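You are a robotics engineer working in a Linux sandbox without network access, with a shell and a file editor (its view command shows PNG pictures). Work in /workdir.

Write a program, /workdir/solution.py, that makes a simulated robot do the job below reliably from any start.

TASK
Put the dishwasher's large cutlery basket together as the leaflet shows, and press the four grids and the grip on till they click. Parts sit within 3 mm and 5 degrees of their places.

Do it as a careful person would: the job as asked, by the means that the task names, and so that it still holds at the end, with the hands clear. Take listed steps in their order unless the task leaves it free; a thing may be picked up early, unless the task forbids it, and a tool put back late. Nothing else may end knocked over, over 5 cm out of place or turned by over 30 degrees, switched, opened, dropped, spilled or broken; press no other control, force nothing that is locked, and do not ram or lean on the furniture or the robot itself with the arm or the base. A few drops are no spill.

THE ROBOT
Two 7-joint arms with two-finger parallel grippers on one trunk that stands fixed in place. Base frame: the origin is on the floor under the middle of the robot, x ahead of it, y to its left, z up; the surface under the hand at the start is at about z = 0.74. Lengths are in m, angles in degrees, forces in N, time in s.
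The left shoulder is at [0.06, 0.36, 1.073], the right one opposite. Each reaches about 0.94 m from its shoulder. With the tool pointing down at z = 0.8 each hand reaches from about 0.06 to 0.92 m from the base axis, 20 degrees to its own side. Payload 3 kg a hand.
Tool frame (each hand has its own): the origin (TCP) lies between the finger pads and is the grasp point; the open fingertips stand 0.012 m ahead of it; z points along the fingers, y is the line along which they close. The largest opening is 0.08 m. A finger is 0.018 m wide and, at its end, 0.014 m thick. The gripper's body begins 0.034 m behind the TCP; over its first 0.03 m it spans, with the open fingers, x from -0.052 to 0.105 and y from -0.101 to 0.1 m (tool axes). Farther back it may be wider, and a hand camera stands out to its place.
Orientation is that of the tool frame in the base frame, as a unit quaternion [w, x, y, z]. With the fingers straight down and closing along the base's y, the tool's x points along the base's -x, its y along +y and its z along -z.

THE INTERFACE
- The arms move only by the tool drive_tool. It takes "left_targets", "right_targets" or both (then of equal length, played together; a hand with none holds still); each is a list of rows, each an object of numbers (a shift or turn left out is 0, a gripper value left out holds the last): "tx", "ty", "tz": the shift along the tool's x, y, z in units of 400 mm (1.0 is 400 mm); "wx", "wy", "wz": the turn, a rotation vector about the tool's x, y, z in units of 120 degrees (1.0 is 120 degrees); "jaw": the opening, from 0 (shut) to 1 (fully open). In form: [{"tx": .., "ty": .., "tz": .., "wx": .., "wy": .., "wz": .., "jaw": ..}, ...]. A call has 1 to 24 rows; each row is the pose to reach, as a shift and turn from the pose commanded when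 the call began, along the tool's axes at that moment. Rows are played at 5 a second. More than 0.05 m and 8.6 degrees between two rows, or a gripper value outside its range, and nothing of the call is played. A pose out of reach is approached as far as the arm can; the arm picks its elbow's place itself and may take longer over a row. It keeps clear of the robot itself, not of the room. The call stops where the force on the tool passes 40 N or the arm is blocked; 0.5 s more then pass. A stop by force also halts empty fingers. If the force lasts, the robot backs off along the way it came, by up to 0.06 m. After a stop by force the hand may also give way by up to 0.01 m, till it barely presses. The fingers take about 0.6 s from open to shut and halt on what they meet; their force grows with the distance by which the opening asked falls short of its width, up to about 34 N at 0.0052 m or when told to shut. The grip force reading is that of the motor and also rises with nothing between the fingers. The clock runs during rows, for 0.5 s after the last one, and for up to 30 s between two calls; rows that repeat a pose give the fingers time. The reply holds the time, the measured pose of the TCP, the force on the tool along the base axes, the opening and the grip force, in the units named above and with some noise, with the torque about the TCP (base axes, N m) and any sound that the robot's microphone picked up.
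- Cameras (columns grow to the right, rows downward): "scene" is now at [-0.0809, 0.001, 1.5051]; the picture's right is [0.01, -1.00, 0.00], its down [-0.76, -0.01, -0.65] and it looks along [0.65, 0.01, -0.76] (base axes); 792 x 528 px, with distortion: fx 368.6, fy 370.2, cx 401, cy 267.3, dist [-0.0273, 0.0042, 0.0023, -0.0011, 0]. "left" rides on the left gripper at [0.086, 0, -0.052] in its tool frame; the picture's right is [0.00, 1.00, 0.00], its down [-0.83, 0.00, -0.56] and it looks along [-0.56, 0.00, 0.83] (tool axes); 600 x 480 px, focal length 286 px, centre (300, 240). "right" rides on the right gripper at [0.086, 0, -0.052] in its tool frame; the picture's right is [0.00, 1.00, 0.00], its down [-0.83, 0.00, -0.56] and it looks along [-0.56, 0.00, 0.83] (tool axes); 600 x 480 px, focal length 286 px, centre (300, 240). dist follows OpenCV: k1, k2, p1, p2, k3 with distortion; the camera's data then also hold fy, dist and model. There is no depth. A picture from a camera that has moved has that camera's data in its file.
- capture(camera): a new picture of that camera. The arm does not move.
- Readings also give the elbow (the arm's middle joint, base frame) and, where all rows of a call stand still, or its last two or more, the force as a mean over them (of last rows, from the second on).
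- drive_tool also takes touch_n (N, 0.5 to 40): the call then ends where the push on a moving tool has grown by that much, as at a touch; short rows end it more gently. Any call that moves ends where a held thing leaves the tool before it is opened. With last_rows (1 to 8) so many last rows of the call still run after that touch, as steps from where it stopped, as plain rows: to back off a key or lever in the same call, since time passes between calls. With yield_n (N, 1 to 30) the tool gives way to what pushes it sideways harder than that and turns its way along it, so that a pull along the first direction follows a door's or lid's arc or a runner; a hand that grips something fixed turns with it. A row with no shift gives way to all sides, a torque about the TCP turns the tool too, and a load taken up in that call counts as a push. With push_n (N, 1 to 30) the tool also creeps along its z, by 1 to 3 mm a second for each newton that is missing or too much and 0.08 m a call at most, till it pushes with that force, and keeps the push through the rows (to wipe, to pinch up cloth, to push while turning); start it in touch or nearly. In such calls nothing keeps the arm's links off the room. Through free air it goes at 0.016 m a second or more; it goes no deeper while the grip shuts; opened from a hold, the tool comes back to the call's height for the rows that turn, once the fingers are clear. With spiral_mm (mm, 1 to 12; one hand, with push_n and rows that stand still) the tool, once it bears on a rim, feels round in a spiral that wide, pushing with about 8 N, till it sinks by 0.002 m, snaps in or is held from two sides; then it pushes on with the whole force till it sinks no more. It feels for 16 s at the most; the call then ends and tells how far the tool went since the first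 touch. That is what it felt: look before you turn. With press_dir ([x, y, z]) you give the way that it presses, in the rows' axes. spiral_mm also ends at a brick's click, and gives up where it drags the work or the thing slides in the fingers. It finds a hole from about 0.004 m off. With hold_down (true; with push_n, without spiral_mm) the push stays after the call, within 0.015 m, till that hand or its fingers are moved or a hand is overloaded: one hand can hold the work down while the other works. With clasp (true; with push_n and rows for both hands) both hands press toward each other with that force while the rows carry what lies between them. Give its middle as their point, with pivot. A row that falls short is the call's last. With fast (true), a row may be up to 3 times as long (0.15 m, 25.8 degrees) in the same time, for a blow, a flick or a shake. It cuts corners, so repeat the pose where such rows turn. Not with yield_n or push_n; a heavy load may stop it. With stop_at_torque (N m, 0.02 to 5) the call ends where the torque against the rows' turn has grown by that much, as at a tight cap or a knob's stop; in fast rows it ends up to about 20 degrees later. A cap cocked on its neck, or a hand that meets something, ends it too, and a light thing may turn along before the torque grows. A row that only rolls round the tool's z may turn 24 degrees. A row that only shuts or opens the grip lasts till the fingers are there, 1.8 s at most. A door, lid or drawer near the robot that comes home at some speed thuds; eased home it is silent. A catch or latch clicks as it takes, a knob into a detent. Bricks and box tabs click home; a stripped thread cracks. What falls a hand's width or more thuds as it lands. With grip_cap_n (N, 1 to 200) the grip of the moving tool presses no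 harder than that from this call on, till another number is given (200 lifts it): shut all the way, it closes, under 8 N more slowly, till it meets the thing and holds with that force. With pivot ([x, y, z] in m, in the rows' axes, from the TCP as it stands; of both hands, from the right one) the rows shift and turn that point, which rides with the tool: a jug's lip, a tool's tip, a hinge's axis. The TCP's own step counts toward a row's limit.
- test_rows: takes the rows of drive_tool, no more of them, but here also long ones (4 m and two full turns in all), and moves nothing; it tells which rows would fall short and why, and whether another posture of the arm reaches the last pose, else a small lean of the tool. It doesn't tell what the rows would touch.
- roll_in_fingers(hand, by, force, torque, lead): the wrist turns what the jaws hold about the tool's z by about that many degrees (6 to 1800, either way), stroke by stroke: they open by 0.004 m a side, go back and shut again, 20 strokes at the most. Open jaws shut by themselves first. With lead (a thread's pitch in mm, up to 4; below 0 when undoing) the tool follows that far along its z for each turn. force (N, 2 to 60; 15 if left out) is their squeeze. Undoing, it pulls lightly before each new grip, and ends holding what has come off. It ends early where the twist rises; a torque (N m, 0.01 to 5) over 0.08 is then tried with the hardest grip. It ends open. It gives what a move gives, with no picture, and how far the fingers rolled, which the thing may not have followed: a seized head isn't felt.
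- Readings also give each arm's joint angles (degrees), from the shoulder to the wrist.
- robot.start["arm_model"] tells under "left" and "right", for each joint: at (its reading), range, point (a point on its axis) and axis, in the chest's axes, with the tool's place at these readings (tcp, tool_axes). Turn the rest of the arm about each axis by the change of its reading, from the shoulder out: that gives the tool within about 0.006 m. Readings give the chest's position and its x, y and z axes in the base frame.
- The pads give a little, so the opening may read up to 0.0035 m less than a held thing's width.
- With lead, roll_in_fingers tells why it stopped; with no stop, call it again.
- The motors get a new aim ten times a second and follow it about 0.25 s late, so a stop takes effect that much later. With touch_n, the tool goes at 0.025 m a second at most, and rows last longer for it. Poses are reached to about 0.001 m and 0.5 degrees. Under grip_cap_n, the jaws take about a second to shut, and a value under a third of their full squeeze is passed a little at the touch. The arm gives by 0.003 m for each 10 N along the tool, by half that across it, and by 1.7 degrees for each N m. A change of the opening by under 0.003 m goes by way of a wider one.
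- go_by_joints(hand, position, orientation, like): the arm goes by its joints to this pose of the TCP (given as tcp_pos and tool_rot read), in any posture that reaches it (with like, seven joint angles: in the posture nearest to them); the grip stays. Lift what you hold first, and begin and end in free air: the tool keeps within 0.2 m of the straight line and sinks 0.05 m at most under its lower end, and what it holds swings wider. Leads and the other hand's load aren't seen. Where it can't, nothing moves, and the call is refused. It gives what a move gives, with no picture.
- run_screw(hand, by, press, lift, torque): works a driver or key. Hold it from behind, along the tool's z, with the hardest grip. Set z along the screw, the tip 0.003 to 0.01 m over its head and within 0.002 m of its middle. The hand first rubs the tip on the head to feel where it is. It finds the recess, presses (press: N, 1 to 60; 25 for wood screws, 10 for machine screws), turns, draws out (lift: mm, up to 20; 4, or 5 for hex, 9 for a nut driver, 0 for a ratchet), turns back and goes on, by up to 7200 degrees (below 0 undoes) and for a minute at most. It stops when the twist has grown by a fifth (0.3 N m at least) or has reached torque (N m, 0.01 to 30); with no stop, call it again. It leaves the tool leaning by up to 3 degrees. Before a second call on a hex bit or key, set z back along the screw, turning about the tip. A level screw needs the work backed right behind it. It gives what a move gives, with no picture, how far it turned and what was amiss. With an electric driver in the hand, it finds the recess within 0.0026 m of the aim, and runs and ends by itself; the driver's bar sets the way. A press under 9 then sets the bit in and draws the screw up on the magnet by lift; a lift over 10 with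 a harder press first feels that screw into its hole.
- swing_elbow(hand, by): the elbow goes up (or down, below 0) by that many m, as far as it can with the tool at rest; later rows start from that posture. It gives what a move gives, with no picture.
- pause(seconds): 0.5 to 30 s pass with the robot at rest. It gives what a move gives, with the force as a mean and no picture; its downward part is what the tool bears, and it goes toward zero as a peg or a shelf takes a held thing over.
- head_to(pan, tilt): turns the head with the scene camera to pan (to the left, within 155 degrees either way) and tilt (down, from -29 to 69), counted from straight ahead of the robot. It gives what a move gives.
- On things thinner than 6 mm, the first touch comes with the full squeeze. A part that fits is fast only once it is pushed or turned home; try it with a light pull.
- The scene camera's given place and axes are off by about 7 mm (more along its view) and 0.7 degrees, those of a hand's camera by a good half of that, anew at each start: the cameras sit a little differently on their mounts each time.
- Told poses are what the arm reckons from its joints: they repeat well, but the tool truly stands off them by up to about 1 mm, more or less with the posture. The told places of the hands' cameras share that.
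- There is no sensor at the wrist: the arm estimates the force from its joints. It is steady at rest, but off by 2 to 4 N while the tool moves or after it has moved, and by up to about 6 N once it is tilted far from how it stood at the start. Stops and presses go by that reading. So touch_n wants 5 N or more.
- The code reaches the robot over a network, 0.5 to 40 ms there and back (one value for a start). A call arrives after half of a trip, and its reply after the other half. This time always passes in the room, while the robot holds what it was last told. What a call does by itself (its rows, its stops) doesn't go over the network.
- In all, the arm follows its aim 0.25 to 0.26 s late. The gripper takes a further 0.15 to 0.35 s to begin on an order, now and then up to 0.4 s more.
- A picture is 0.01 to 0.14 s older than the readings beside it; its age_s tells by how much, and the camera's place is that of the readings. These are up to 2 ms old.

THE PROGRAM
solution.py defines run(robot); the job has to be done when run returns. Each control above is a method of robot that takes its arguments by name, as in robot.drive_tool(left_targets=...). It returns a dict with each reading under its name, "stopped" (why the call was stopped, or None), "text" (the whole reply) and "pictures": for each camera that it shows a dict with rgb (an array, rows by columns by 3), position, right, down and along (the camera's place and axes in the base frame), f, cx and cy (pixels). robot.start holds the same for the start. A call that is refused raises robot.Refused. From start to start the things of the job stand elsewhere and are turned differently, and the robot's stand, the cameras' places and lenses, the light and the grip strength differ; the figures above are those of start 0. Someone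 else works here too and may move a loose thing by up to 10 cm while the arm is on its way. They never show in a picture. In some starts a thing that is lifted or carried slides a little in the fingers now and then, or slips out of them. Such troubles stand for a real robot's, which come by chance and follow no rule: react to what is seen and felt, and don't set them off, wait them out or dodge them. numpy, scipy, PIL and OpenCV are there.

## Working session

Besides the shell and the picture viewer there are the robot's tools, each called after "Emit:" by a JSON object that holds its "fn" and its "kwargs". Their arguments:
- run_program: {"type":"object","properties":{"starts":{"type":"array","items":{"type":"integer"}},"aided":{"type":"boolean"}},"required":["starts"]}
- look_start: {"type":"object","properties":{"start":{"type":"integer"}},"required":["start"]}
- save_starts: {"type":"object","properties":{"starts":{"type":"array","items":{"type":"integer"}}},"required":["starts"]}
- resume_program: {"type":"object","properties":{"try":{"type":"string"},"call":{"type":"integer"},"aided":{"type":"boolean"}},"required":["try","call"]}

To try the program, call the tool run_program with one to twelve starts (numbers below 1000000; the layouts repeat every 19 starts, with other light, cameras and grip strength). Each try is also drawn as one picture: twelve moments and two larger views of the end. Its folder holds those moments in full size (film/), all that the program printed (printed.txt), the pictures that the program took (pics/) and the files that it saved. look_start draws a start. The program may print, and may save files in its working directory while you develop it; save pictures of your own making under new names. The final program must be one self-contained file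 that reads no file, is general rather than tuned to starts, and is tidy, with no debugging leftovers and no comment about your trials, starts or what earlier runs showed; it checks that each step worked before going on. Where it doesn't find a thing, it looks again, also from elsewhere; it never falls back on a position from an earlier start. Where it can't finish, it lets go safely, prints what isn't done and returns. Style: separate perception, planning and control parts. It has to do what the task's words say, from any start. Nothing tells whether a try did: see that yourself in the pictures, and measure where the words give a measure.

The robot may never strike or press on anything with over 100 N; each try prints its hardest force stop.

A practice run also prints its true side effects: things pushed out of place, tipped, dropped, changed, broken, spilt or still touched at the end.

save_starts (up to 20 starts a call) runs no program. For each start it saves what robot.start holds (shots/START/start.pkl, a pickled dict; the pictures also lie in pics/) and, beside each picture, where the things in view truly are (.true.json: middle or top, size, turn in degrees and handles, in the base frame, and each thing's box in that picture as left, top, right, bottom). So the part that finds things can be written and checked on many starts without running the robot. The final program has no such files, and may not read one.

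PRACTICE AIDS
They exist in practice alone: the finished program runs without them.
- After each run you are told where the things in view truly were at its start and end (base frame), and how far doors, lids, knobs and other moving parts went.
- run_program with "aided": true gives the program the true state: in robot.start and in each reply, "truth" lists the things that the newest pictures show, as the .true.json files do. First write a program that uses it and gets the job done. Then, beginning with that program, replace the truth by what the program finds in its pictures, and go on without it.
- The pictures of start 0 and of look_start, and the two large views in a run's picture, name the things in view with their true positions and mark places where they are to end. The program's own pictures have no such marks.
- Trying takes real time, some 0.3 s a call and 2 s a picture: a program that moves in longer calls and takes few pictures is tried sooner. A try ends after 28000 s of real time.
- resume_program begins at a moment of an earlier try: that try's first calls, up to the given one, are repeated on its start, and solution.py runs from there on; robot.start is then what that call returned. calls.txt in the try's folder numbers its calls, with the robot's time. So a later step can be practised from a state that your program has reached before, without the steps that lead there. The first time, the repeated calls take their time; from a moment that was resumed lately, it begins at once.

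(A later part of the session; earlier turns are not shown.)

```bash
cd /workdir/dev; cat p4_planning.py
```

```text
# ======================================================================================
# Planning: reach, clearance, routes, viewpoints and grasps
# ======================================================================================

SIDES = {"left": 1, "right": -1}
DOWN = turn("y", 180)       # fingers down, the camera on the robot's side of them
ARM_GAP = 0.04              # kept between the two arms
LOOK_HEIGHT = 0.06          # of the last look at a part, above its grasp
CRUISE = TABLE + TALLEST + 0.012    # the lowest point of what is carried


def tool_pose(place, yaw=0.0, pitch=0.0):
    """A tool pose; with a pitch the fingers point away from the camera's side."""
    return shift(*place) @ turn("z", yaw) @ turn("y", -pitch) @ DOWN


def rest_pose(side, loaded=False):
    """Where a hand waits: out of the other one's way, or well within the table's edges if it holds a part."""
    x, y = (0.5, 0.28) if loaded else (0.38, 0.52)
    return tool_pose((x, y * SIDES[side], 1.08), 15 * SIDES[side])


def shoulder(side):
    return np.array([0.06, 0.36 * SIDES[side], 1.073])


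def bearing(side, point):
    x, y, _ = point - shoulder(side)
    return np.arctan2(y, x) / DEG


def wrist(side, tool):
    flange = apply(tool, [0, 0, -0.207])
    outward = flange - shoulder(side)
    outward -= tool[:3, 2] * (outward @ tool[:3, 2])
    return flange - 0.088 * outward / np.linalg.norm(outward)


def heading(side, tool):
    """The tool's yaw, in the turn that the last joint allows, and that joint's angle."""
    rotation, base = (tool @ DOWN)[:3, :3], bearing(side, wrist(side, tool))
    yaw = np.arctan2(rotation[1, 0] - rotation[0, 1], rotation[0, 0] + rotation[1, 1]) / DEG
    joint = (SIDES[side] * (yaw - base) + 225) % 360 - 225
    return base + SIDES[side] * joint, joint


def slack(side, tool):
    """How far a pose lies inside the arm's reach; below 0 outside it."""
    place = wrist(side, tool)
    stretch = np.linalg.norm(place - shoulder(side))
    off_trunk = place[0] - 0.17
    return min(0.712 - stretch, stretch - 0.25, off_trunk, (150 - abs(heading(side, tool)[1] + 45)) * 0.004)


def arm_balls(side, tool, elbow=None):
    """Middles and radii of balls that cover the hand and the forearm; an unknown elbow is taken to be up."""
    start, end = shoulder(side), wrist(side, tool)
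    if elbow is None:
        span = np.linalg.norm(end - start)
        along = (end - start) / span
        up = np.array([0, 0, 1]) - along * along[2]
        ahead = (span ** 2 + 0.327 ** 2 - 0.393 ** 2) / (2 * span)
        elbow = start + along * ahead + up / np.linalg.norm(up) * np.sqrt(max(0.327 ** 2 - ahead ** 2, 0))
    hand = np.array([(0, 30, -10, 35), (0, -30, -10, 35), (0, 65, -70, 55), (0, -65, -70, 55), (0, 0, -70, 55),
                     (85, 0, -55, 35), (0, 0, -145, 65), (0, 0, -225, 70)]) * MM
    return np.c_[np.r_[apply(tool, hand[:, :3]), np.linspace(end, elbow, 6)], np.r_[hand[:, 3], [0.075] * 6]]


def arm_gap(side, tools, balls):
    """The least room between an arm at some tool poses and the other arm's balls."""
    mine = np.concatenate([arm_balls(side, tool) for tool in tools])[:, None]
    return np.min(np.linalg.norm(mine[..., :3] - balls[:, :3], axis=2) - mine[..., 3] - balls[:, 3])


def opposite(side):
    return "right" if side == "left" else "left"


def clearance(cloud, tool, fingers_shape=None, rims=0.015):
    """The room between the hand and the things, with trays' rims of some height taken to be everywhere."""
    near = apply(inverse(tool), cloud)
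    near = near[np.all(np.abs(near - (0, 0, -0.12)) < (0.18, 0.18, 0.25), axis=1)]
    shapes = [PALM, fingers_shape] if fingers_shape else [PALM]
    over_rims = apply(tool, PALM.corners)[:, 2].min() - TABLE - rims
    return min([over_rims] + [shape.distance(near).min(initial=0.07) for shape in shapes])


def between(side, start, goal, step=0.035):
    """Poses from a start to a goal, in steps that the arm takes, turning the way that the wrist can."""
    yaws = [heading(side, pose)[0] for pose in (start, goal)]
    leans = [to_vector(turn("z", -yaw) @ pose @ DOWN)[3:] for yaw, pose in zip(yaws, (start, goal))]
    ends = np.array([np.r_[pose[:3, 3], yaw * DEG, lean] for pose, yaw, lean in zip((start, goal), yaws, leans)])
    change = ends[1] - ends[0]
    steps = max(1, int(np.ceil(max(np.linalg.norm(change[:3]) / step, np.linalg.norm(change[3:]) / (7 * DEG)))))
    return [shift(*row[:3]) @ turn("z", row[3] / DEG) @ from_vector(np.r_[0, 0, 0, row[4:]]) @ DOWN
            for row in np.linspace(*ends, steps + 1)[1:]]


def routes(side, start, goal, cloud, gap, hang):
    """Ways that lead up, across and down to a goal, clear of the things, the most direct first.

    `hang` is how far a load reaches below the tool.
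    """
    def lifted(pose, height, pull=0.0):
        inward = (shoulder(side) - pose[:3, 3]) * (1, 1, 0)
        return shift(*inward / np.linalg.norm(inward) * pull) @ raised(pose, max(0, height - pose[2, 3]))

    def room(poses):
        return min(min(clearance(cloud, pose, shape), slack(side, pose) + 0.02) for pose in poses)

    shape, cruise = fingers(gap), CRUISE + (hang or 0.04)
    ways = [[lifted(start, height), lifted(start, height, pull), lifted(goal, height, pull), lifted(goal, height)]
            for pull in (0, 0.08, 0.16) for height in (cruise, cruise + 0.07)]
    ways.append([lifted(start, cruise), lifted(start, cruise, 0.08), rest_pose(side, hang > 0), lifted(goal, cruise)])
    if not hang and np.linalg.norm((goal - start)[:2, 3]) < 0.12:
        ways.insert(0, [])
    enough, tried = min(0.02, room([start, goal]) - 2 * MM), []
    for way in ways:
        poses = [start]
        for stop in way + [goal]:
            if np.abs(stop - poses[-1]).max() > 1e-4 or len(poses) == 1 and stop is goal:
                poses += between(side, poses[-1], stop)
        if not any(np.array_equal(poses, other) for _, other in tried):
            tried.append((room(poses), poses))
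            if tried[-1][0] >= enough:
                yield poses[1:]
    for space, poses in sorted(tried, key=lambda each: -each[0]):
        if min(enough - 0.005, 0.004) < space < enough:
            yield poses[1:]


def view_of(target, distance, yaw, pitch):
    """The tool pose from which the hand's camera looks straight at a point."""
    camera = tool_pose((0, 0, 0), yaw, pitch) @ CAMERA
    return tool_pose(target - apply(camera, [0, 0, distance]), yaw, pitch)


def viewpoints(side, target, distance, yaws, pitch, scene, balls=None):
    """Tool poses with a free view of a point, unlike each other and clear of an arm's balls; the wished one first."""
    def cost(view):
        off = min(abs((view[1] - yaw + 180) % 360 - 180) for yaw in yaws)
        return (off / 25) ** 2 + ((view[0] - distance) / 0.05) ** 2 + ((view[2] - pitch) / 15) ** 2

    views = itertools.product(distance + np.arange(-0.04, 0.21, 0.04), np.arange(-180, 180, 10), range(-20, 36, 5))
    shape, cloud, hulls, given = fingers(WIDE), scene.cloud(), scene.hulls(target), []
    for view in sorted(views, key=cost):
        tool = view_of(target, *view)
        if (tool[2, 3] > TABLE + TALLEST + 0.04 and slack(side, tool) > 0.005 and abs(heading(side, tool)[1]) < 110
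                and all(apart(tool, other)[0] > 0.06 for other in given)
                and (balls is None or arm_gap(side, [tool], balls) > ARM_GAP + 0.02)
                and not screened(tool @ CAMERA, target, hulls)[0] and clearance(cloud, tool, shape) > 0.04):
            given.append(tool)
            yield tool


def places_to_look(place, basket):
    """Spots, with the yaw to look from, for a part that fell at a place: there, and at each side of the basket."""
    ahead = bearing("left" if place[1] > 0 else "right", place)
    sides = [basket @ turn("z", yaw) @ shift(x=-0.09 if yaw % 180 else -0.14) for yaw in range(0, 360, 90)]
    sides = sorted(((*side[:2, 3], yaw_of(side)) for side in sides), key=lambda side: np.hypot(*side[:2] - place[:2]))
    there = [(*place[:2], ahead + yaw) for yaw in (0, 70, -70)]
    return there[:1] + sides[:2] + there[1:] + sides[2:]


class Grasp:
    """A way to take a part, given by the tool's poses in the part's frame after and before the fingers close.

    They come down `play` wider than the part, and still get hold of it if a touch stops them `leeway` short.
    """

    def __init__(self, hold, approach, width, cost, play=0.02, leeway=3 * MM):
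        self.hold, self.approach, self.width, self.cost, self.leeway = hold, approach, width, cost, leeway
        self.opening = min(width + play, WIDE)

    def resembles(self, other):
        """Do the fingers come down in much the same places?"""
        return self.width == other.width and apart(self.hold, other.hold)[0] < 0.01


@functools.lru_cache(maxsize=None)
def top_grasps(kind):
    """The ways to take a part from above, as it is to be set, the plainest first.

    The tool may close across it, lean in the plane between its fingers, sit off the middle, or come rolled, in
    which case the part turns to the pads as they close.
    """
    ways = [(across, 0, 0.0) for across in range(len(kind.widths))]
    if kind is GRIP:
        ways += [(0, roll, offset) for roll in (0, 12, -12) for offset in (0, 0.02, -0.02) if roll or offset]
    grasps, leans = [], (0, 8, -8, 14, -14, 20, -20, 28, -28, -40)
    for (across, roll, offset), lean, flip in itertools.product(ways, leans, (0, 180)):
        height = kind.tips + (12 * np.cos(lean * DEG) + 9 * np.sin(abs(lean) * DEG) + 0.35 * abs(roll)) * MM
        hold = tool_pose((offset, 0, height), flip + 90 * across, lean)
        rolled = shift(z=kind.middle[2]) @ turn("x", roll) @ shift(z=-kind.middle[2])
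        cost = abs(lean) + 2 * abs(roll) + 800 * abs(offset) + 400 * kind.widths[across] * across
        grasps.append(Grasp(hold, rolled @ hold, kind.widths[across], cost))
    return sorted(grasps, key=lambda grasp: grasp.cost)


@functools.lru_cache(maxsize=None)
def face_grasps(kind):
    """The ways to take a plate that lies flat, which leave its top free: by its side edges, or by a pair of ribs."""
    width, sideways, back = (58.2, (0,), 6) if kind is DIVIDER else (10.6, (37, -37), 10)
    holds = [turn("z", face) @ tool_pose(np.array([x, -back, z]) * MM, 90, 90)
             for z in (30, 44, 18, 6) for x in sideways for face in (0, 180)]
    return [Grasp(hold, hold, width * MM, abs(hold[2, 3] / MM - 30) / 2, 0.009, 8 * MM) for hold in holds]


def attitude_of(part):
    """How a part lies: its turn in a level frame whose x runs along the edge that it has rolled about."""
    rise = np.abs(part.pose[2, :2])
    edge = part.pose[:2, int(part.kind is GRID and rise[0] > rise[1] + 0.1)]
    return turn("z", -np.arctan2(edge[1], edge[0]) / DEG) @ shift(*-part.pose[:3, 3]) @ part.pose


def lying_grasps(part):
    """The ways to take a grid or a grip as it lies after a fall: like an upright grip, but a grid only by its ends."""
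    rest = part.kind.resting(attitude_of(part))
    length, breadth = np.ptp(part.kind.hull.bounds, axis=0)[np.abs(rest[:2, :3]).argmax(axis=1)]
    base = inverse(rest) @ shift(z=max(TABLE, apply(rest, part.kind.middle)[2] - 0.016))
    return [Grasp(base @ grasp.hold, base @ grasp.approach, length if grasp.width > 0.05 else breadth, grasp.cost)
            for grasp in top_grasps(GRIP) if part.kind is GRIP or grasp.width > 0.05]


def meeting_poses(giver):
    """Where a hand holds out a plate, half upright, for the other one to take."""
    return both_ways(shift(0.42, 0.03 * SIDES[giver], 0.96) @ turn("x", 45 * SIDES[giver]))


def strain(side, tool, height, cloud, fingers_shape=None):
    """How hard it is for a hand to come down to a pose from a height above it; infinite if it can't.

    A pose so low that the hand would meet a tray's rim, if one were there, is a last resort.
    """
    reach = min(slack(side, tool), slack(side, raised(tool, height)))
    if reach <= 0 or lean_of(tool @ DOWN) >= 55:
        return np.inf
    room = clearance(cloud, tool, fingers_shape)
    if room < 4 * MM and clearance(cloud, tool, fingers_shape, 0.003) < 4 * MM:
        return np.inf
    awkward = abs(heading(side, tool)[1] + 10) / 30 + 100 * (room < 4 * MM)
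    return 1000 * (max(0.02 - reach, 0) + max(0.02 - room, 0)) + awkward


def plan_setting(side, kind, hold, goals, cloud):
    """The best of the goals for a part that the tool holds at `hold`: (strain, goal, height of the release).

    A divider slides down the last bit by itself, which keeps the palm off the handle.
    """
    def rating(goal, height):
        tool = raised(goal @ hold, height)
        return strain(side, tool, kind.depth + 0.06 - height, cloud) + 1500 * (height - heights[0])

    heights = (0.018, 0.03, 0.042) if kind is DIVIDER else (0.0,)
    rated = [(rating(goal, height), goal, height) for goal in goals for height in heights]
    return min(rated, key=lambda each: each[0])


def plan_transfer(part, goals, cloud, sides=SIDES, grasps=None):
    """The best hand and grasp to take a part to one of the goals: (strain, side, grasp)."""
    best = (np.inf, None, None)
    for grasp, side in itertools.product(grasps or top_grasps(part.kind), sides):
        total = grasp.cost + 15 * part.tried.count((side, grasp))
        total += 20 * sum(grasp.resembles(failed) for _, failed in part.tried)
        if total < best[0]:
            total += strain(side, part.pose @ grasp.approach, LOOK_HEIGHT + 0.1, cloud, fingers(grasp.opening))
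        if total < best[0]:
            total += plan_setting(side, part.kind, grasp.hold, goals, cloud)[0]
        if total < best[0]:
            best = (total, side, grasp)
    return best


def free_places(cloud):
    """Shifts to bare spots of the table in front of the robot, the roomiest and handiest first."""
    tree = cKDTree(cloud[:, :2])
    spots = sorted(itertools.product(np.arange(0.38, 0.7, 0.04), np.arange(-0.24, 0.2, 0.04)),
                   key=lambda spot: abs(spot[0] - 0.48) + abs(spot[1]) - 3 * min(tree.query(spot)[0], 0.13))
    return [shift(*spot) for spot in spots if tree.query(spot)[0] > 0.07][:12]


def plan_relay(part, goals, cloud):
    """For a part that no one grasp takes to a goal: the poses on the table where it can be taken anew."""
    for place, yaw in itertools.product(free_places(cloud), (0, 90, 45, 135)):
        stop = place @ turn("z", yaw) @ part.kind.resting()
        if (plan_transfer(Thing(part.kind, stop), goals, cloud)[0] < 30
                and plan_transfer(part, both_ways(stop), cloud)[0] < np.inf):
            return both_ways(stop)
    return None


def plan_righting(part, cloud):
    """For a grid or a grip that lies rolled over: the poses just above the table at which to let go of it.

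    From there it tips toward upright. Where no grasp can turn it so far, it is first taken nearer as it lies.
    """
    def stops(roll, height):
        return [place @ turn("z", yaw) @ part.kind.resting(turn("x", roll) @ attitude, height)
                for place in places for yaw in range(0, 360, 30)]

    def gets_to(thing, goals, effort=np.inf):
        return plan_transfer(thing, goals, cloud, SIDES, lying_grasps(thing))[0] < effort

    def tipping(thing):
        return next((goals for goals in tipped if gets_to(thing, goals, 130)), None)

    attitude, places = attitude_of(part), free_places(cloud)[:4]
    back = np.sign(attitude[1, 2]) * (68 if part.kind is GRIP else 80)
    tipped = [stops(back, height) for height in (0.016, 0.03, 0.042)]
    nearer = ([stop] for stop in stops(0, 0) if gets_to(part, [stop]) and tipping(Thing(part.kind, stop)))
    return tipping(part) or next(nearer, None)


def plan_handover(plate, goals, cloud):
    """For a plate that lies flat: (strain, the hand that picks it up, its pose). A divider may go either way up."""
    poses = [plate.pose] + [plate.pose @ shift(z=2 * plate.kind.middle[2]) @ turn("y", 180)] * (plate.kind is DIVIDER)
    options = []
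    for giver in SIDES:
        onward = plan_transfer(Thing(plate.kind, meeting_poses(giver)[0]), goals, cloud, [opposite(giver)])[0]
        options += [(onward + plan_transfer(Thing(plate.kind, pose, plate.tried), meeting_poses(giver), cloud, [giver],
                                            face_grasps(plate.kind))[0], giver, pose) for pose in poses]
    return min(options, key=lambda option: option[0])


def plan_drag(part, cloud):
    """For a part that is too far out or too near to something: a hand, and the poses between which it drags it clear.

    The way leads toward the robot rather than sideways, where the trays stand.
    """
    def room(offset):
        return tree.query(skin[:, :2] + offset)[0].min()

    def free_for_grasp(offset):
        tools = [(shift(*offset) @ part.pose @ grasp.approach, fingers(grasp.opening)) for grasp in grasps]
        return any(strain(side, tool, LOOK_HEIGHT + 0.1, cloud, shape) < 20 for tool, shape in tools for side in SIDES)

    fallen = lying_grasps(part) if part.kind.clicks else face_grasps(part.kind)[:6]
    grasps = (fallen if part.fallen else top_grasps(part.kind))[:14]
    tree, skin = cKDTree(cloud[:, :2]), apply(part.pose, part.kind.skin)
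    inner = part.middle + 0.7 * (skin - part.middle)
    spot = raised(shift(*inner[tree.query(inner[:, :2])[0].argmax()]), 0.016)
    touches = [(side, spot @ tool_pose((0, 0, 0), yaw, pitch), abs(pitch) / 3)
               for side, yaw, pitch in itertools.product(SIDES, range(0, 360, 10), (0, 10, 20, -20, -40))]
    touches.sort(key=lambda touch: touch[2] + strain(*touch[:2], 0.16, cloud, fingers(0)))
    offsets = [length * np.array([np.cos(angle), np.sin(angle)])
               for length in np.arange(0.015, 0.17, 0.015) for angle in np.arange(0, 360, 15) * DEG]
    shares = np.linspace(0, 1, 8)
    for offset in sorted(offsets, key=lambda offset: np.linalg.norm(offset) + offset[0] / 2 + abs(offset[1])):
        if (part.middle[0] + offset[0] > 0.36 and free_for_grasp(offset)
                and all(room(share * offset) > min(room(0) - 2 * MM, 5 * MM) for share in shares)):
            for side, tool, _ in touches[:12]:
                way = [shift(*share * offset) @ tool for share in shares]
                if all(strain(side, pose, 0.1, cloud, fingers(0)) < np.inf for pose in way):
                    return side, tool, shift(*offset) @ tool
    return None


def plan_shove(part, scene):
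    """For a part that leans on the basket: a hand, and the poses between which it slides the basket away by its rim."""
    basket, cloud = scene.basket, scene.cloud(scene.basket)
    skin = apply(inverse(basket.pose) @ part.pose, part.kind.skin)
    if part.on_basket or not np.any((BASKET.hull.distance(skin) < 6 * MM) & (skin[:, 2] > 0.03)):
        return None
    middle = apply(inverse(basket.pose), part.middle)[:2]
    away = np.clip(middle, *BASKET.hull.bounds[:, :2]) - middle
    away = basket.pose[:2, :2] @ away / max(np.linalg.norm(away), MM)
    others = scene.cloud(basket, part)
    others = others[BASKET.hull.distance(apply(inverse(basket.pose), others * (1, 1, 0) + (0, 0, TABLE))) > 0]
    pinches = [(side, basket.pose @ tool_pose((x, y, 0.092), yaw, pitch)) for side, x, y, yaw, pitch
               in itertools.product(SIDES, (-0.076, 0.076), (-0.0625, 0.0625), (0, 180), (0, -14, 14))]
    for offset in (shift(*length * away) for length in (0.04, 0.03, 0.02)):
        efforts = [strain(side, tool, 0.1, cloud, fingers(0.023)) + strain(side, offset @ tool, 0.1, others)
                   for side, tool in pinches]
        if min(efforts) < np.inf and BASKET.hull.distance(apply(inverse(offset @ basket.pose), others)).min() > 5 * MM:
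            side, tool = pinches[np.argmin(efforts)]
            return side, tool, offset @ tool
    return None
```

```bash
cd /workdir; head -150 runs/040_start8/log.txt | grep -v "^      track" | cut -c1-200 | tail -110
```

```text
   10 r t=30 n=7 p=[ 571.9 -239.  1035.7] y=20 l=10 F=[-1. -1.  0.] g=80.0  [ 5 -6  8  3 42]
   11 pic right
   13 r t=34 n=17 p=[749.6  -2.8 931.4] y=-80 l=15 F=[-1.  0. -1.] g=80.0  [20 49  6 12 61]
   14 pic right
   16 r t=38 n=19 p=[ 581.5 -106.   925.4] y=20 l=20 F=[-1.  0.  0.] g=80.0  [ 12  12  13 -16  15]
   17 pic right
   19 r t=42 n=13 p=[ 775.  -124.7  957.9] y=90 l=0 F=[-1.  0. -1.] g=80.0  [  3  47  24 -18  68]
   20 pic right
  > calibrate 9.3s True [-1.23  0.53 10.05  0.06 -0.33 -0.05] 0.86/0.82/2986 basket [702.4 -66.7 740. ] yaw 99.3 lean 0.0 err [0.4 0.3 0. ] 0.3
   22 l t=54 n=14 p=[ 651.5  175.5 1035.1] y=-50 l=10 F=[-1. -0.  0.] g=80.0  [21 10 -5  9 49]
   23 pic left
   25 r t=58 n=17 p=[ 378.  -518.  1079.5] y=-15 l=1 F=[ 1. -2. -1.] g=80.0  [-32 -36   5   4  64]
   27 l t=61 n=8 p=[779.6   8.4 942.6] y=-90 l=10 F=[-1. -0.  0.] g=80.0  [22 56  3  7 68]
   28 pic left
   30 l t=64 n=11 p=[598.6  -6.6 924.8] y=-30 l=20 F=[-3. -1.  0.] g=80.0  [ 47  22 -12   7  19]
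   31 pic left
   33 l t=66 n=10 p=[ 661.6 -163.8  943.3] y=20 l=10 F=[-2. -1.  1.] g=80.0  [ 55  56 -23  11  66]
   34 pic left
  > calibrate 6.1s True [ 1.57 -0.92 -2.63  0.15  0.18 -0.11] 0.84/0.81/2729 basket [701.1 -67.5 740. ] yaw 99.6 lean 0.0 err [-0.9 -0.5  0. ] 0.6
  > measure_leaflet 3.0s leaflet [827.7 -71.5 739.2] yaw -91.2 lean 30.2 
== overturn grip 68
   36 r t=77 n=6 p=[ 433.6 -379.9 1063.1] y=0 l=10 F=[-1. -1. -2.] g=80.0  [-19 -37  15  13  51]
   37 pic right
  > detect 0.7s grip
        grip [ 501.9 -238.3  741.4] yaw 68.1 lean 3.2 err [-0.  -0.8  1.4] -0.9
        grip [ 545.4 -493.8  742.1] yaw -3.6 lean 4.4 err [  43.7 -257.3    2.1] -72.6
        grip [ 641.7 -525.8  740.8] yaw 100.3 lean 9.9 err [ 138.4 -289.2    0.7] 31.3
        grip [ 567.9 -136.3  741.5] yaw 62.9 lean 6.3 err [ 66.8 100.6   1.4] -6.1
        grip [ 529.6 -116.9  742.4] yaw 62.8 lean 11.9 err [ 29.2 119.7   2.3] -6.2
  >> pick grip [ 501.9 -238.3  741.4] yaw 68.1 lean 3.2 err [-0.  -0.8  1.4] -0.9
   39 r t=80 n=6 p=[ 409.6 -271.6  937.4] y=20 l=5 F=[ 1. -1.  1.] g=80.0  [ -6 -23  24  17  33]
   40 pic right
  > confirm 0.2s True grip [ 502.4 -238.   739.9] yaw 67.6 lean 3.6 err [ 0.2 -0.5 -0.1] -1.4
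   42 l t=85 n=22 p=[ 378.7  520.2 1079.9] y=15 l=0 F=[-2. -1.  0.] g=80.0  [ 28 -52 -46 -36  76]
   43 go_by_joints t=87 n=0 p=[ 379.7  520.3 1080.3] y=15 l=0 F=[-0. -2.  2.] g=80.0  [-26 -35   0   0  64]
   45 r t=89 n=8 p=[ 501.8 -237.5  816.9] y=67 l=4 F=[-1. -2.  0.] g=80.0  [ -8  16  21 -27  22]
   46 pic right
  > confirm 0.5s True grip [ 503.6 -237.   738.8] yaw 68.9 lean 4.1 err [ 1.1  0.3 -1.2] -0.1
   48 r t=91 n=2 p=[ 502.9 -236.   800.1] y=69 l=4 F=[-0. -1.  0.] g=34.3  [ -7  19  19 -31  17]
   49 r t=94 n=9 p=[ 502.6 -237.1  755.3] y=69 l=4 F=[-1. -0. -1.] g=34.3 T8 [  0  27  10 -39  12]
   50 r t=95 n=1 p=[ 502.5 -237.1  755.8] y=69 l=4 F=[-1. -1.  1.] g=13.7  [  0  27  10 -39  12]
   51 r t=96 n=3 p=[ 502.5 -237.2  795.6] y=69 l=4 F=[ 0.  0. -0.] g=13.7  [ -6  20  17 -33  16]
   53 r t=100 n=16 p=[461.2  -0.3 786.4] y=90 l=0 F=[-1. -1.  1.] g=13.7  [ 11  32  28 -33  28]
   54 r t=102 n=12 p=[459.8  -0.7 755.8] y=90 l=0 F=[-0. -2. -0.] g=13.7 T6 stopped in row 10 (right hand): the force on the tool changed by as much as was asked; the commanded pose now lies on the ro
   55 r t=104 n=1 p=[459.8  -0.7 755.8] y=90 l=0 F=[-0. -2. -0.] g=29.6  [ 13  37  25 -36  25]
   56 r t=105 n=3 p=[460.4  -1.2 815.9] y=90 l=0 F=[ 0. -1.  0.] g=29.6  [  8  28  31 -29  30]
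  >> pick grip [459.5   0.  739.3] yaw 89.9 lean 0.1 err [-42.4 237.   -0.7] 20.9
   58 r t=110 n=20 p=[ 379.6 -519.7 1080.7] y=-15 l=0 F=[-0. -1. -1.] g=29.6  [-40 -36  12   8  65]
   60 l t=114 n=15 p=[396.2  74.9 934.6] y=-50 l=5 F=[0. 0. 2.] g=80.0  [13 -8 28  8 31]
   61 pic left
  > confirm 0.2s True grip [459.5  -1.4 738.7] yaw 90.6 lean 2.6 err [-0.8 -0.6 -1.3] 0.6
   63 l t=117 n=9 p=[459.4  -0.9 816.7] y=1 l=16 F=[-2.  0.  2.] g=80.0  [ 31  24   9 -49  20]
   64 pic left
  > confirm 0.4s True grip [459.3  -1.5 739.6] yaw 90.1 lean 3.4 err [-1.1 -0.5 -0.4] 0.1
   66 l t=118 n=2 p=[457.8  -1.4 803.2] y=0 l=17 F=[-1.  1.  2.] g=80.0  [ 33  26   6 -55  16]
   67 l t=121 n=9 p=[458.7  -2.4 758. ] y=-0 l=18 F=[-1.  1. -0.] g=80.0 T8 [ 38  33   0 -64  12]
   68 l t=122 n=1 p=[458.9  -2.2 758.5] y=-0 l=18 F=[-1.  1.  1.] g=71.8  [ 38  33   0 -63  13]
   69 l t=124 n=3 p=[458.7  -1.5 797.6] y=-0 l=18 F=[-1. -1. -0.] g=71.8  [ 35  26   4 -57  16]
   71 l t=129 n=23 p=[424.4  -8.7 799.1] y=-60 l=53 F=[ 1. -1.  0.] g=71.8  [ 30  55  24 -23 102]
   72 l t=132 n=12 p=[424.3  -9.3 756.9] y=-60 l=53 F=[-1. -1. -1.] g=71.8 T6 [ 32  60  23 -24  99]
   73 l t=133 n=1 p=[424.3  -9.3 756.7] y=-60 l=53 F=[ 0. -2. -1.] g=80.0  [ 32  60  23 -24  99]
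   74 l t=134 n=3 p=[423.6  -9.6 817.3] y=-60 l=53 F=[ 2. -1. -2.] g=80.0  [ 31  52  24 -23 103]
== recover
  >> trace grip [416.4   6.  750.4] yaw 29.8 lean 67.9 err [-39.9   0.6   5.4] -60.2
   76 l t=139 n=20 p=[ 379.3  518.5 1083.3] y=15 l=0 F=[ 0. -1.  0.] g=80.0  [-20 -35  -6  -4  65]
   78 r t=142 n=14 p=[ 331.3  -74.  1016.2] y=40 l=0 F=[-0. -2. -0.] g=80.0  [ -2 -34  48  29  57]
   79 pic right
  > detect 2.2s grip
        grip [418.3  -4.4 741.8] yaw 34.3 lean 8.1 err [-0.4 -1.3  2.7] 0.3
        grip [ 543.2 -116.8  747.1] yaw -116.0 lean 109.3 err [ 117.4 -111.5   -2.5] 30.0
        grip [ 572.1 -134.2  740.9] yaw 59.1 lean 19.2 err [ 151.2 -130.4    1.5] 25.1
        grip [ 777.5 -113.8  832.9] yaw 95.5 lean 2.1 err [ 358.4 -112.1   93.9] 61.5
   81 r t=148 n=9 p=[320.9  13.3 937.5] y=-10 l=5 F=[-0. -1.  1.] g=80.0  [-25 -28  84  35  43]
   82 pic right
  > confirm 0.5s True grip [420.8  -2.6 739.1] yaw 33.8 lean 6.0 err [1.4 0.1 0.1] -0.2
  >> examine grip [420.8  -2.6 739.1] yaw 33.8 lean 6.0 err [1.4 0.1 0.1] -0.2
   84 r t=153 n=21 p=[455.8 -62.9 927.1] y=120 l=0 F=[-0. -1.  0.] g=80.0  [-34  12  70 -17  40]
   85 pic right
   87 r t=158 n=21 p=[ 379.4 -521.2 1079.1] y=-15 l=0 F=[-1. -1.  0.] g=80.0  [-68 -43  36  26  70]
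   88 go_by_joints t=160 n=0 p=[ 379.5 -519.8 1079.4] y=-15 l=0 F=[ 0. -1.  1.] g=80.0  [-26 -35   0   0  64]
   90 l t=163 n=16 p=[386.8  59.1 925.5] y=-60 l=0 F=[-2.  1.  2.] g=80.0  [20 -4 22  2 36]
   91 pic left
  > find_slot 2.1s grip [419.3  -2.9 738.4] yaw 34.1 lean 5.9 err [-0.2 -0.2 -0.7] 0.1 {'centre': [0.419, -0.002, 0.747], 'yaw': -146.0, 'tilt': 90}
  >> pick grip [419.3  -2.9 738.4] yaw 34.1 lean 5.9 err [-0.2 -0.2 -0.7] 0.1
   93 l t=169 n=15 p=[ 380.2  520.5 1080.3] y=15 l=0 F=[ 0. -2.  0.] g=80.0  [-20 -35  -6  -4  64]
   95 r t=173 n=18 p=[325.1  30.9 935.6] y=-20 l=5 F=[-1. -1.  0.] g=80.0  [-26  -8  84   6  37]
   96 pic right
  > confirm 0.2s True grip [420.4  -2.3 737.8] yaw 33.0 lean 2.0 err [ 1.5  0.  -1.2] -1.0
   98 r t=176 n=9 p=[419.9  -0.9 813.4] y=33 l=2 F=[-0. -0.  0.] g=80.0  [-93 -28 142  33  31]
   99 pic right
  > confirm 0.4s True grip [421.1  -3.2 739. ] yaw 33.9 lean 12.1 err [ 1.2  0.2 -0.1] -0.1
   101 r t=178 n=3 p=[420.4  -0.8 800.7] y=34 l=12 F=[ 0. -1.  2.] g=34.3  [-85 -34 136  25  31]
   102 r t=180 n=9 p=[419.    0.  758.6] y=34 l=12 F=[-0. -2.  0.] g=34.3 T8 stopped in row 9 (right hand): the force on the tool changed by as much as was asked; the commanded pose now lies on the ro
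   103 r t=181 n=3 p=[418.8   0.2 818.5] y=34 l=12 F=[-0. -1. -0.] g=34.3  [-81 -33 132  24  33]
PRINT Trying again: the fingers didn't get hold of the grip.
  >> examine grip [421.1  -3.2 739. ] yaw 33.9 lean 12.1 err [ 1.2  0.2 -0.1] -0.1
   105 r t=185 n=14 p=[455.6 -63.  926.8] y=120 l=0 F=[-0. -2. -0.] g=80.0  [-96  -6 133   6  39]
   106 pic right
   108 r t=190 n=21 p=[ 381.3 -520.5 1078.7] y=-15 l=0 F=[-0. -0. -0.] g=80.0  [-147   56  130  -40   79]
   109 go_by_joints t=195 n=0 p=[ 380.  -520.3 1079.8] y=-15 l=0 F=[ 1. -0. -1.] g=80.0  [-26 -35   0   0  64]
   111 l t=198 n=16 p=[382.1  59.5 925.3] y=-60 l=0 F=[-0. -1.  0.] g=80.0  [21 -4 22  3 36]
   112 pic left
  > find_slot 2.4s grip [419.3  -4.  738.9] yaw 34.1 lean 11.6 err [-0.6 -0.7 -0.3] 0.1 {'centre': [0.419, -0.002, 0.747], 'yaw': -146.0, 'tilt': 90}
  >> pick grip [419.3  -4.  738.9] yaw 34.1 lean 11.6 err [-0.6 -0.7 -0.3] 0.1
   114 l t=205 n=15 p=[ 379.1  519.7 1081.4] y=15 l=0 F=[-0. -1.  1.] g=80.0  [-20 -35  -6  -4  64]
   116 r t=209 n=18 p=[327.2  31.5 935.2] y=-20 l=5 F=[-1. -1. -0.] g=80.0  [-28  -6  85   2  38]
   117 pic right
  > confirm 0.3s True grip [420.8  -2.5 737.7] yaw 32.1 lean 4.0 err [ 2.   0.1 -1.4] -1.9
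   119 r t=212 n=9 p=[438.1   8.9 811.8] y=32 l=4 F=[ 1. -1. -0.] g=80.0  [-94 -31 141  31  35]
   120 pic right
```

```bash
cd /workdir; cat dev/p5_control.py; ls runs/040_start8 | head -80; cat dev/e10.py dev/cfg.py
```

```text
# ======================================================================================
# Control: one arm with its gripper and its camera
# ======================================================================================

REST_JOINTS = [-27, -35, 0, 150, 0, 64, -12]


class Trouble(Exception):
    """Something went wrong that a fresh look and another try may mend."""


class Lost(Trouble):
    """A part has gone astray; `part` tells where it last was."""

    def __init__(self, message, part):
        super().__init__(message)
        self.part = part


class Stuck(Trouble):
    """Trying again is of no use."""


class Hand:
    def __init__(self, robot, side):
        self.robot, self.side = robot, side
        self.mount = Estimate(np.eye(4))
        self.load = self.hold = None    # the kind of part in the fingers, and the tool's pose in that part's frame
        self.width = 0.0                # of what the fingers hold
        self.clicked = False
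        self.read(robot.start)

    def read(self, reply):
        """Take in the readings after a move, and tell if the load has gone."""
        self.pose = shift(*reply[f"{self.side}_tcp_pos"])
        self.pose[:3, :3] = Rotation.from_quat(np.roll(reply[f"{self.side}_tool_rot"], -1)).as_matrix()
        self.gap = reply[f"{self.side}_finger_gap"]
        self.elbow = np.array(reply[f"{self.side}_elbow"])
        self.twisted = abs(reply[f"{self.side}_joint angles"][2]) > 35
        self.stopped = reply["stopped"]
        self.clicked |= "snap" in reply["text"]
        if self.load and (self.gap < 0.4 * self.width or "left the tool" in (self.stopped or "")):
            part, self.load = self.part, None
            raise Lost(f"the {part.kind.name} slipped out of the {self.side} hand", part)

    @property
    def part(self):
        return Thing(self.load, self.pose @ inverse(self.hold))

    @property
    def holds_by_face(self):
        return lean_of(self.hold @ DOWN) > 60

    @property
    def hang(self):
        """How far the load reaches below the tool."""
        return self.pose[2, 3] - apply(self.part.pose, self.load.hull.corners)[:, 2].min() if self.load else 0.0

    def balls(self, *poses):
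        """The room that the arm takes up now, and at some poses nearby."""
        return np.concatenate([arm_balls(self.side, pose, self.elbow) for pose in (self.pose, *poses)])

    def rows(self, poses, gap=None):
        steps = np.array([to_vector(inverse(self.pose) @ pose) for pose in poses])
        for last, step in zip(steps[:, 3:], steps[1:, 3:]):
            if np.linalg.norm(step - last) > np.pi:       # past half a circle, keep turning the same way round
                step *= 1 - 2 * np.pi / np.linalg.norm(step)
        rows = [dict(zip(("tx", "ty", "tz", "wx", "wy", "wz"), step.tolist())) for step in steps / spread(400, 120)]
        if gap is not None:
            rows[0]["jaw"] = gap / WIDE
        return {f"{self.side}_targets": rows}

    def can_follow(self, poses):
        """Ask the robot whether the arm gets through some poses."""
        try:
            return "fall short" not in self.robot.test_rows(**self.rows(poses[::-1 - len(poses) // 24][::-1]))["text"]
        except self.robot.Refused:
            return False

    def drive(self, poses, gap=None, **options):
        """Play poses as rows. Tells whether they were played to their end."""
        for first in range(0, len(poses), 24):
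            batch = poses[first:first + 24]
            try:
                self.read(self.robot.drive_tool(**self.rows(batch, gap), **options))
            except self.robot.Refused as refusal:
                raise Trouble(f"the {self.side} arm refused a move: {refusal}") from None
            if self.stopped or np.any(np.greater(apart(batch[-1], self.pose), (0.012, 3))):
                return False
        return True

    def follow(self, poses, gap=None):
        """Go along poses through free air, and come to rest at the last."""
        if not self.drive([*poses, poses[-1]], gap):
            raise Trouble(f"the {self.side} hand didn't get through: {self.stopped or 'it fell short'}")

    def unwind(self, goal):
        """Go to a pose by the joints, which gets the arm out of an awkward posture. Tells whether it went."""
        turned = np.roll(Rotation.from_matrix(goal[:3, :3]).as_quat(), 1)
        try:
            self.read(self.robot.go_by_joints(hand=self.side, position=goal[:3, 3].tolist(),
                                              orientation=turned.tolist(), like=REST_JOINTS))
        except self.robot.Refused:
            return False
        return True

    def move(self, goal, gap=None):
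        """Go straight to a pose nearby."""
        self.follow(between(self.side, self.pose, goal), gap)

    def rise(self, height):
        self.move(raised(self.pose, height))

    def lower(self, goal, start, end, step, force=8.0, gap=None):
        """Come straight down on a goal between two heights above it, till a touch. Returns the height reached."""
        heights = np.linspace(start, end, 1 + int(np.ceil(abs(start - end) / step)))
        poses = between(self.side, self.pose, raised(goal, start)) + [raised(goal, height) for height in heights[1:]]
        if not self.drive(poses, gap, touch_n=force) and not self.stopped:
            raise Trouble(f"the {self.side} hand fell short")
        return self.height_over(goal)

    def height_over(self, goal):
        return self.pose[2, 3] - goal[2, 3]

    def grip(self, gap):
        self.drive([self.pose], gap)

    def take(self, part, grasp):
        """Close the fingers on a part. Tells whether they met its width; if not, they open again."""
        if self.stopped:
            self.rise(1.2 * MM)     # fingertips that bear on something would jam
        hold = inverse(part.pose) @ self.pose @ inverse(grasp.approach) @ grasp.hold
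        self.grip(0)
        if max(grasp.width - 3 * MM, 0.4 * grasp.width) < self.gap < grasp.width + 2 * MM:
            self.load, self.hold, self.width, self.clicked = part.kind, hold, grasp.width, False
        else:
            self.grip(max(grasp.opening, min(self.gap + 0.016, WIDE)))
        return self.load is not None

    def release(self):
        self.load = None
        self.grip(min(self.gap + 0.016, WIDE))

    def picture(self, other):
        """A picture in which this hand's fingers and the other hand hide what is behind them."""
        data = self.robot.capture(camera=self.side)["pictures"][self.side]
        blinds = [(fingers(self.gap), self.pose), (KNUCKLES, self.pose),
                  (fingers(other.gap), other.pose), (PALM, other.pose)]
        return Picture(data, self.mount, [Body(shape, Estimate(pose)) for shape, pose in blinds])
c005_scene.png
c008_right.png
c011_right.png
c014_right.png
c017_right.png
c020_right.png
c023_left.png
c028_left.png
c031_left.png
c034_left.png
c037_right.png
c040_right.png
c046_right.png
c061_left.png
c064_left.png
c079_right.png
c082_right.png
c085_right.png
c091_left.png
c096_right.png
c099_right.png
c106_right.png
c112_left.png
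c117_right.png
c120_right.png
c133_right.png
c136_right.png
c139_right.png
c153_left.png
c158_right.png
c161_left.png
c164_right.png
c167_right.png
c170_left.png
c175_right.png
c178_right.png
c181_left.png
c184_left.png
c200_right.png
c203_right.png
c206_right.png
c209_right.png
c212_right.png
c215_left.png
c221_left.png
c224_right.png
c227_left.png
c232_right.png
c235_right.png
c242_right.png
c245_left.png
c250_left.png
c253_left.png
calls.txt
film
film.png
log.txt
pics
printed.txt
s005_detect_leaflet.pkl
s005_measure_leaflet.pkl
s008_measure_basket.pkl
s020_calibrate.pkl
s034_calibrate.pkl
s034_measure_leaflet.pkl
s037_detect_grip.pkl
s040_confirm.pkl
s046_confirm.pkl
s061_confirm.pkl
s064_confirm.pkl
s079_detect_grip.pkl
s082_confirm.pkl
s091_find_slot.pkl
s096_confirm.pkl
s099_confirm.pkl
s112_find_slot.pkl
s117_confirm.pkl
s120_confirm.pkl
s133_detect_grid.pkl
s136_confirm.pkl

# slip injection
DROPS = {}; LAST = 5
_drive = Hand.drive
def _slip_drive(self, poses, gap=None, **options):
    job = _st['job']; step = len(job.scene.fitted)
    if self.load and not self.holds_by_face and DROPS.get(step) is not None and len(poses) > 6 and not options:
        j = min(int(DROPS.pop(step) * len(poses)), 17)
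        batch = (list(poses) + [poses[-1]] * 4)[:j + 4]
        rows = self.rows(batch); rows[self.side + '_targets'][j]['jaw'] = (self.gap + 0.005) / WIDE
        self.read(self.robot.drive_tool(**rows)); L('DROP', step, j, len(poses))
        return _drive(self, [self.pose], 0)
    return _drive(self, poses, gap, **options)
Hand.drive = _slip_drive
def _log_method(name):
    f = getattr(Job, name)
    def g(self, *a):
        L('  >>', name, *[_d(x) for x in a if isinstance(x, Thing)]); pickle.dump(_flat([self, *a]), open('j%03d_%s.pkl' % (_st['n'], name), 'wb')); return f(self, *a)
    setattr(Job, name, g)
for _n in ('trace', 'drag', 'hand_over', 'pick'): _log_method(_n)
def run(robot):
    rng = np.random.default_rng(int(abs(robot.start['left_tcp_pos'][0]) * 1e6 + robot.start['pictures']['left']['rgb'].sum()) + SEED)
    for step in STEPS_TO_DROP(rng): DROPS[step] = rng.random() * FRACTION
    job = _st['job'] = Job(_Robot(robot))
    try:
        job.persist(job.get_ready)
        for kind, seat in STEPS[:LAST]: job.persist(job.fit_part, kind, seat)
        print('done')
    except Trouble as e: print('FAILED', len(job.scene.fitted), e)
    except Exception: print(traceback.format_exc()[-500:])
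    job.clear_away()
    print('calls %d pics %d sim %.0f real %.0f cpu %.0f blocked %d'%(_st['n'],_st['pics'],_st['t'],time.time()-_t0,time.process_time(),_st.get('blocked',0)))
SEED = 1; FRACTION = 0.8; LAST = 10
STEPS_TO_DROP = lambda rng: [int(rng.integers(1, 5)), int(rng.integers(5, 7)), int(rng.integers(7, 9)), 9]
```

```bash
cd /workdir/dev; cat cc.py; python3 cc.py 2 040_start8:85 040_start8:91 040_start8:224 040_start8:227; grep -n "def slot_shows" -A28 p2_vision.py; sed -n 150,200p ../runs/040_start8/log.txt | head -5
```

```text
import cv2,sys,numpy as np,glob
ims=[]
for n in sys.argv[2:]:
    f=glob.glob('/workdir/runs/'+n.replace(':','/c')+'_*.png')[0]
    im=cv2.imread(f)[::-1,::-1]; im=np.ascontiguousarray((255*(im/255.)**.7).astype(np.uint8))
    cv2.putText(im,n,(5,20),0,.6,(0,255,255),2); ims.append(im)
c=int(sys.argv[1])
while len(ims)%c: ims.append(0*ims[0])
cv2.imwrite('/workdir/pics/a.png',np.vstack([np.hstack(ims[i:i+c]) for i in range(0,len(ims),c)]))
437:def slot_shows(pictures, pose):
438-    """Does a grip's underside show its slot, a dark line along its middle? 1 if so, -1 if not, 0 if it isn't seen."""
439-    def redness(picture, across):
440-        line = np.linspace((-0.024, across, 0), (0.024, across, 0), 17)
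441-        return np.median(colours_at(picture, apply(pose, line))[:, 0])
442-
443-    def facing(picture):
444-        eye = apply(inverse(pose), picture.pose[:3, 3])
445-        return -eye[2] / np.linalg.norm(eye) * picture.project([pose[:3, 3]])[1][0]
446-
447-    picture = max(pictures, key=facing)
448-    if facing(picture) < 0.35:
449-        return 0
450-    rims = min(redness(picture, across) for across in (-4.8 * MM, 4.8 * MM))
451-    darkest = min(redness(picture, across) for across in (-1.5 * MM, 0, 1.5 * MM))
452-    return 1 if darkest < 0.8 * rims else -1
      track grip [-0.58 -1.11  1.11 -9.66 -2.01  1.59] 0.70/0.59/180
      track grip [-0.41 -0.15 10.29 -1.28  0.22  1.88] 0.78/0.78/101
  > confirm 0.9s True grip [420.7  -2.1 748. ] yaw 33.9 lean 5.1 err [1.8 0.6 8.9] -0.1
   122 r t=214 n=2 p=[437.4  11.3 808.4] y=34 l=5 F=[ 1. -1.  0.] g=33.9  [-94 -32 141  30  35]
   123 r t=216 n=9 p=[437.   10.3 763.4] y=34 l=5 F=[ 1. -1. -0.] g=33.9 T8 [-97 -38 146  36  32]Traceback (most recent call last):
  File "/workdir/dev/cc.py", line 4, in <module>
    f=glob.glob('/workdir/runs/'+n.replace(':','/c')+'_*.png')[0]
      ~~~~~~~~~~~~~~~~~~~~~~~~~~~~~~~~~~~~~~~~~~~~~~~~~~~~~~~~^^^
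IndexError: list index out of range
```

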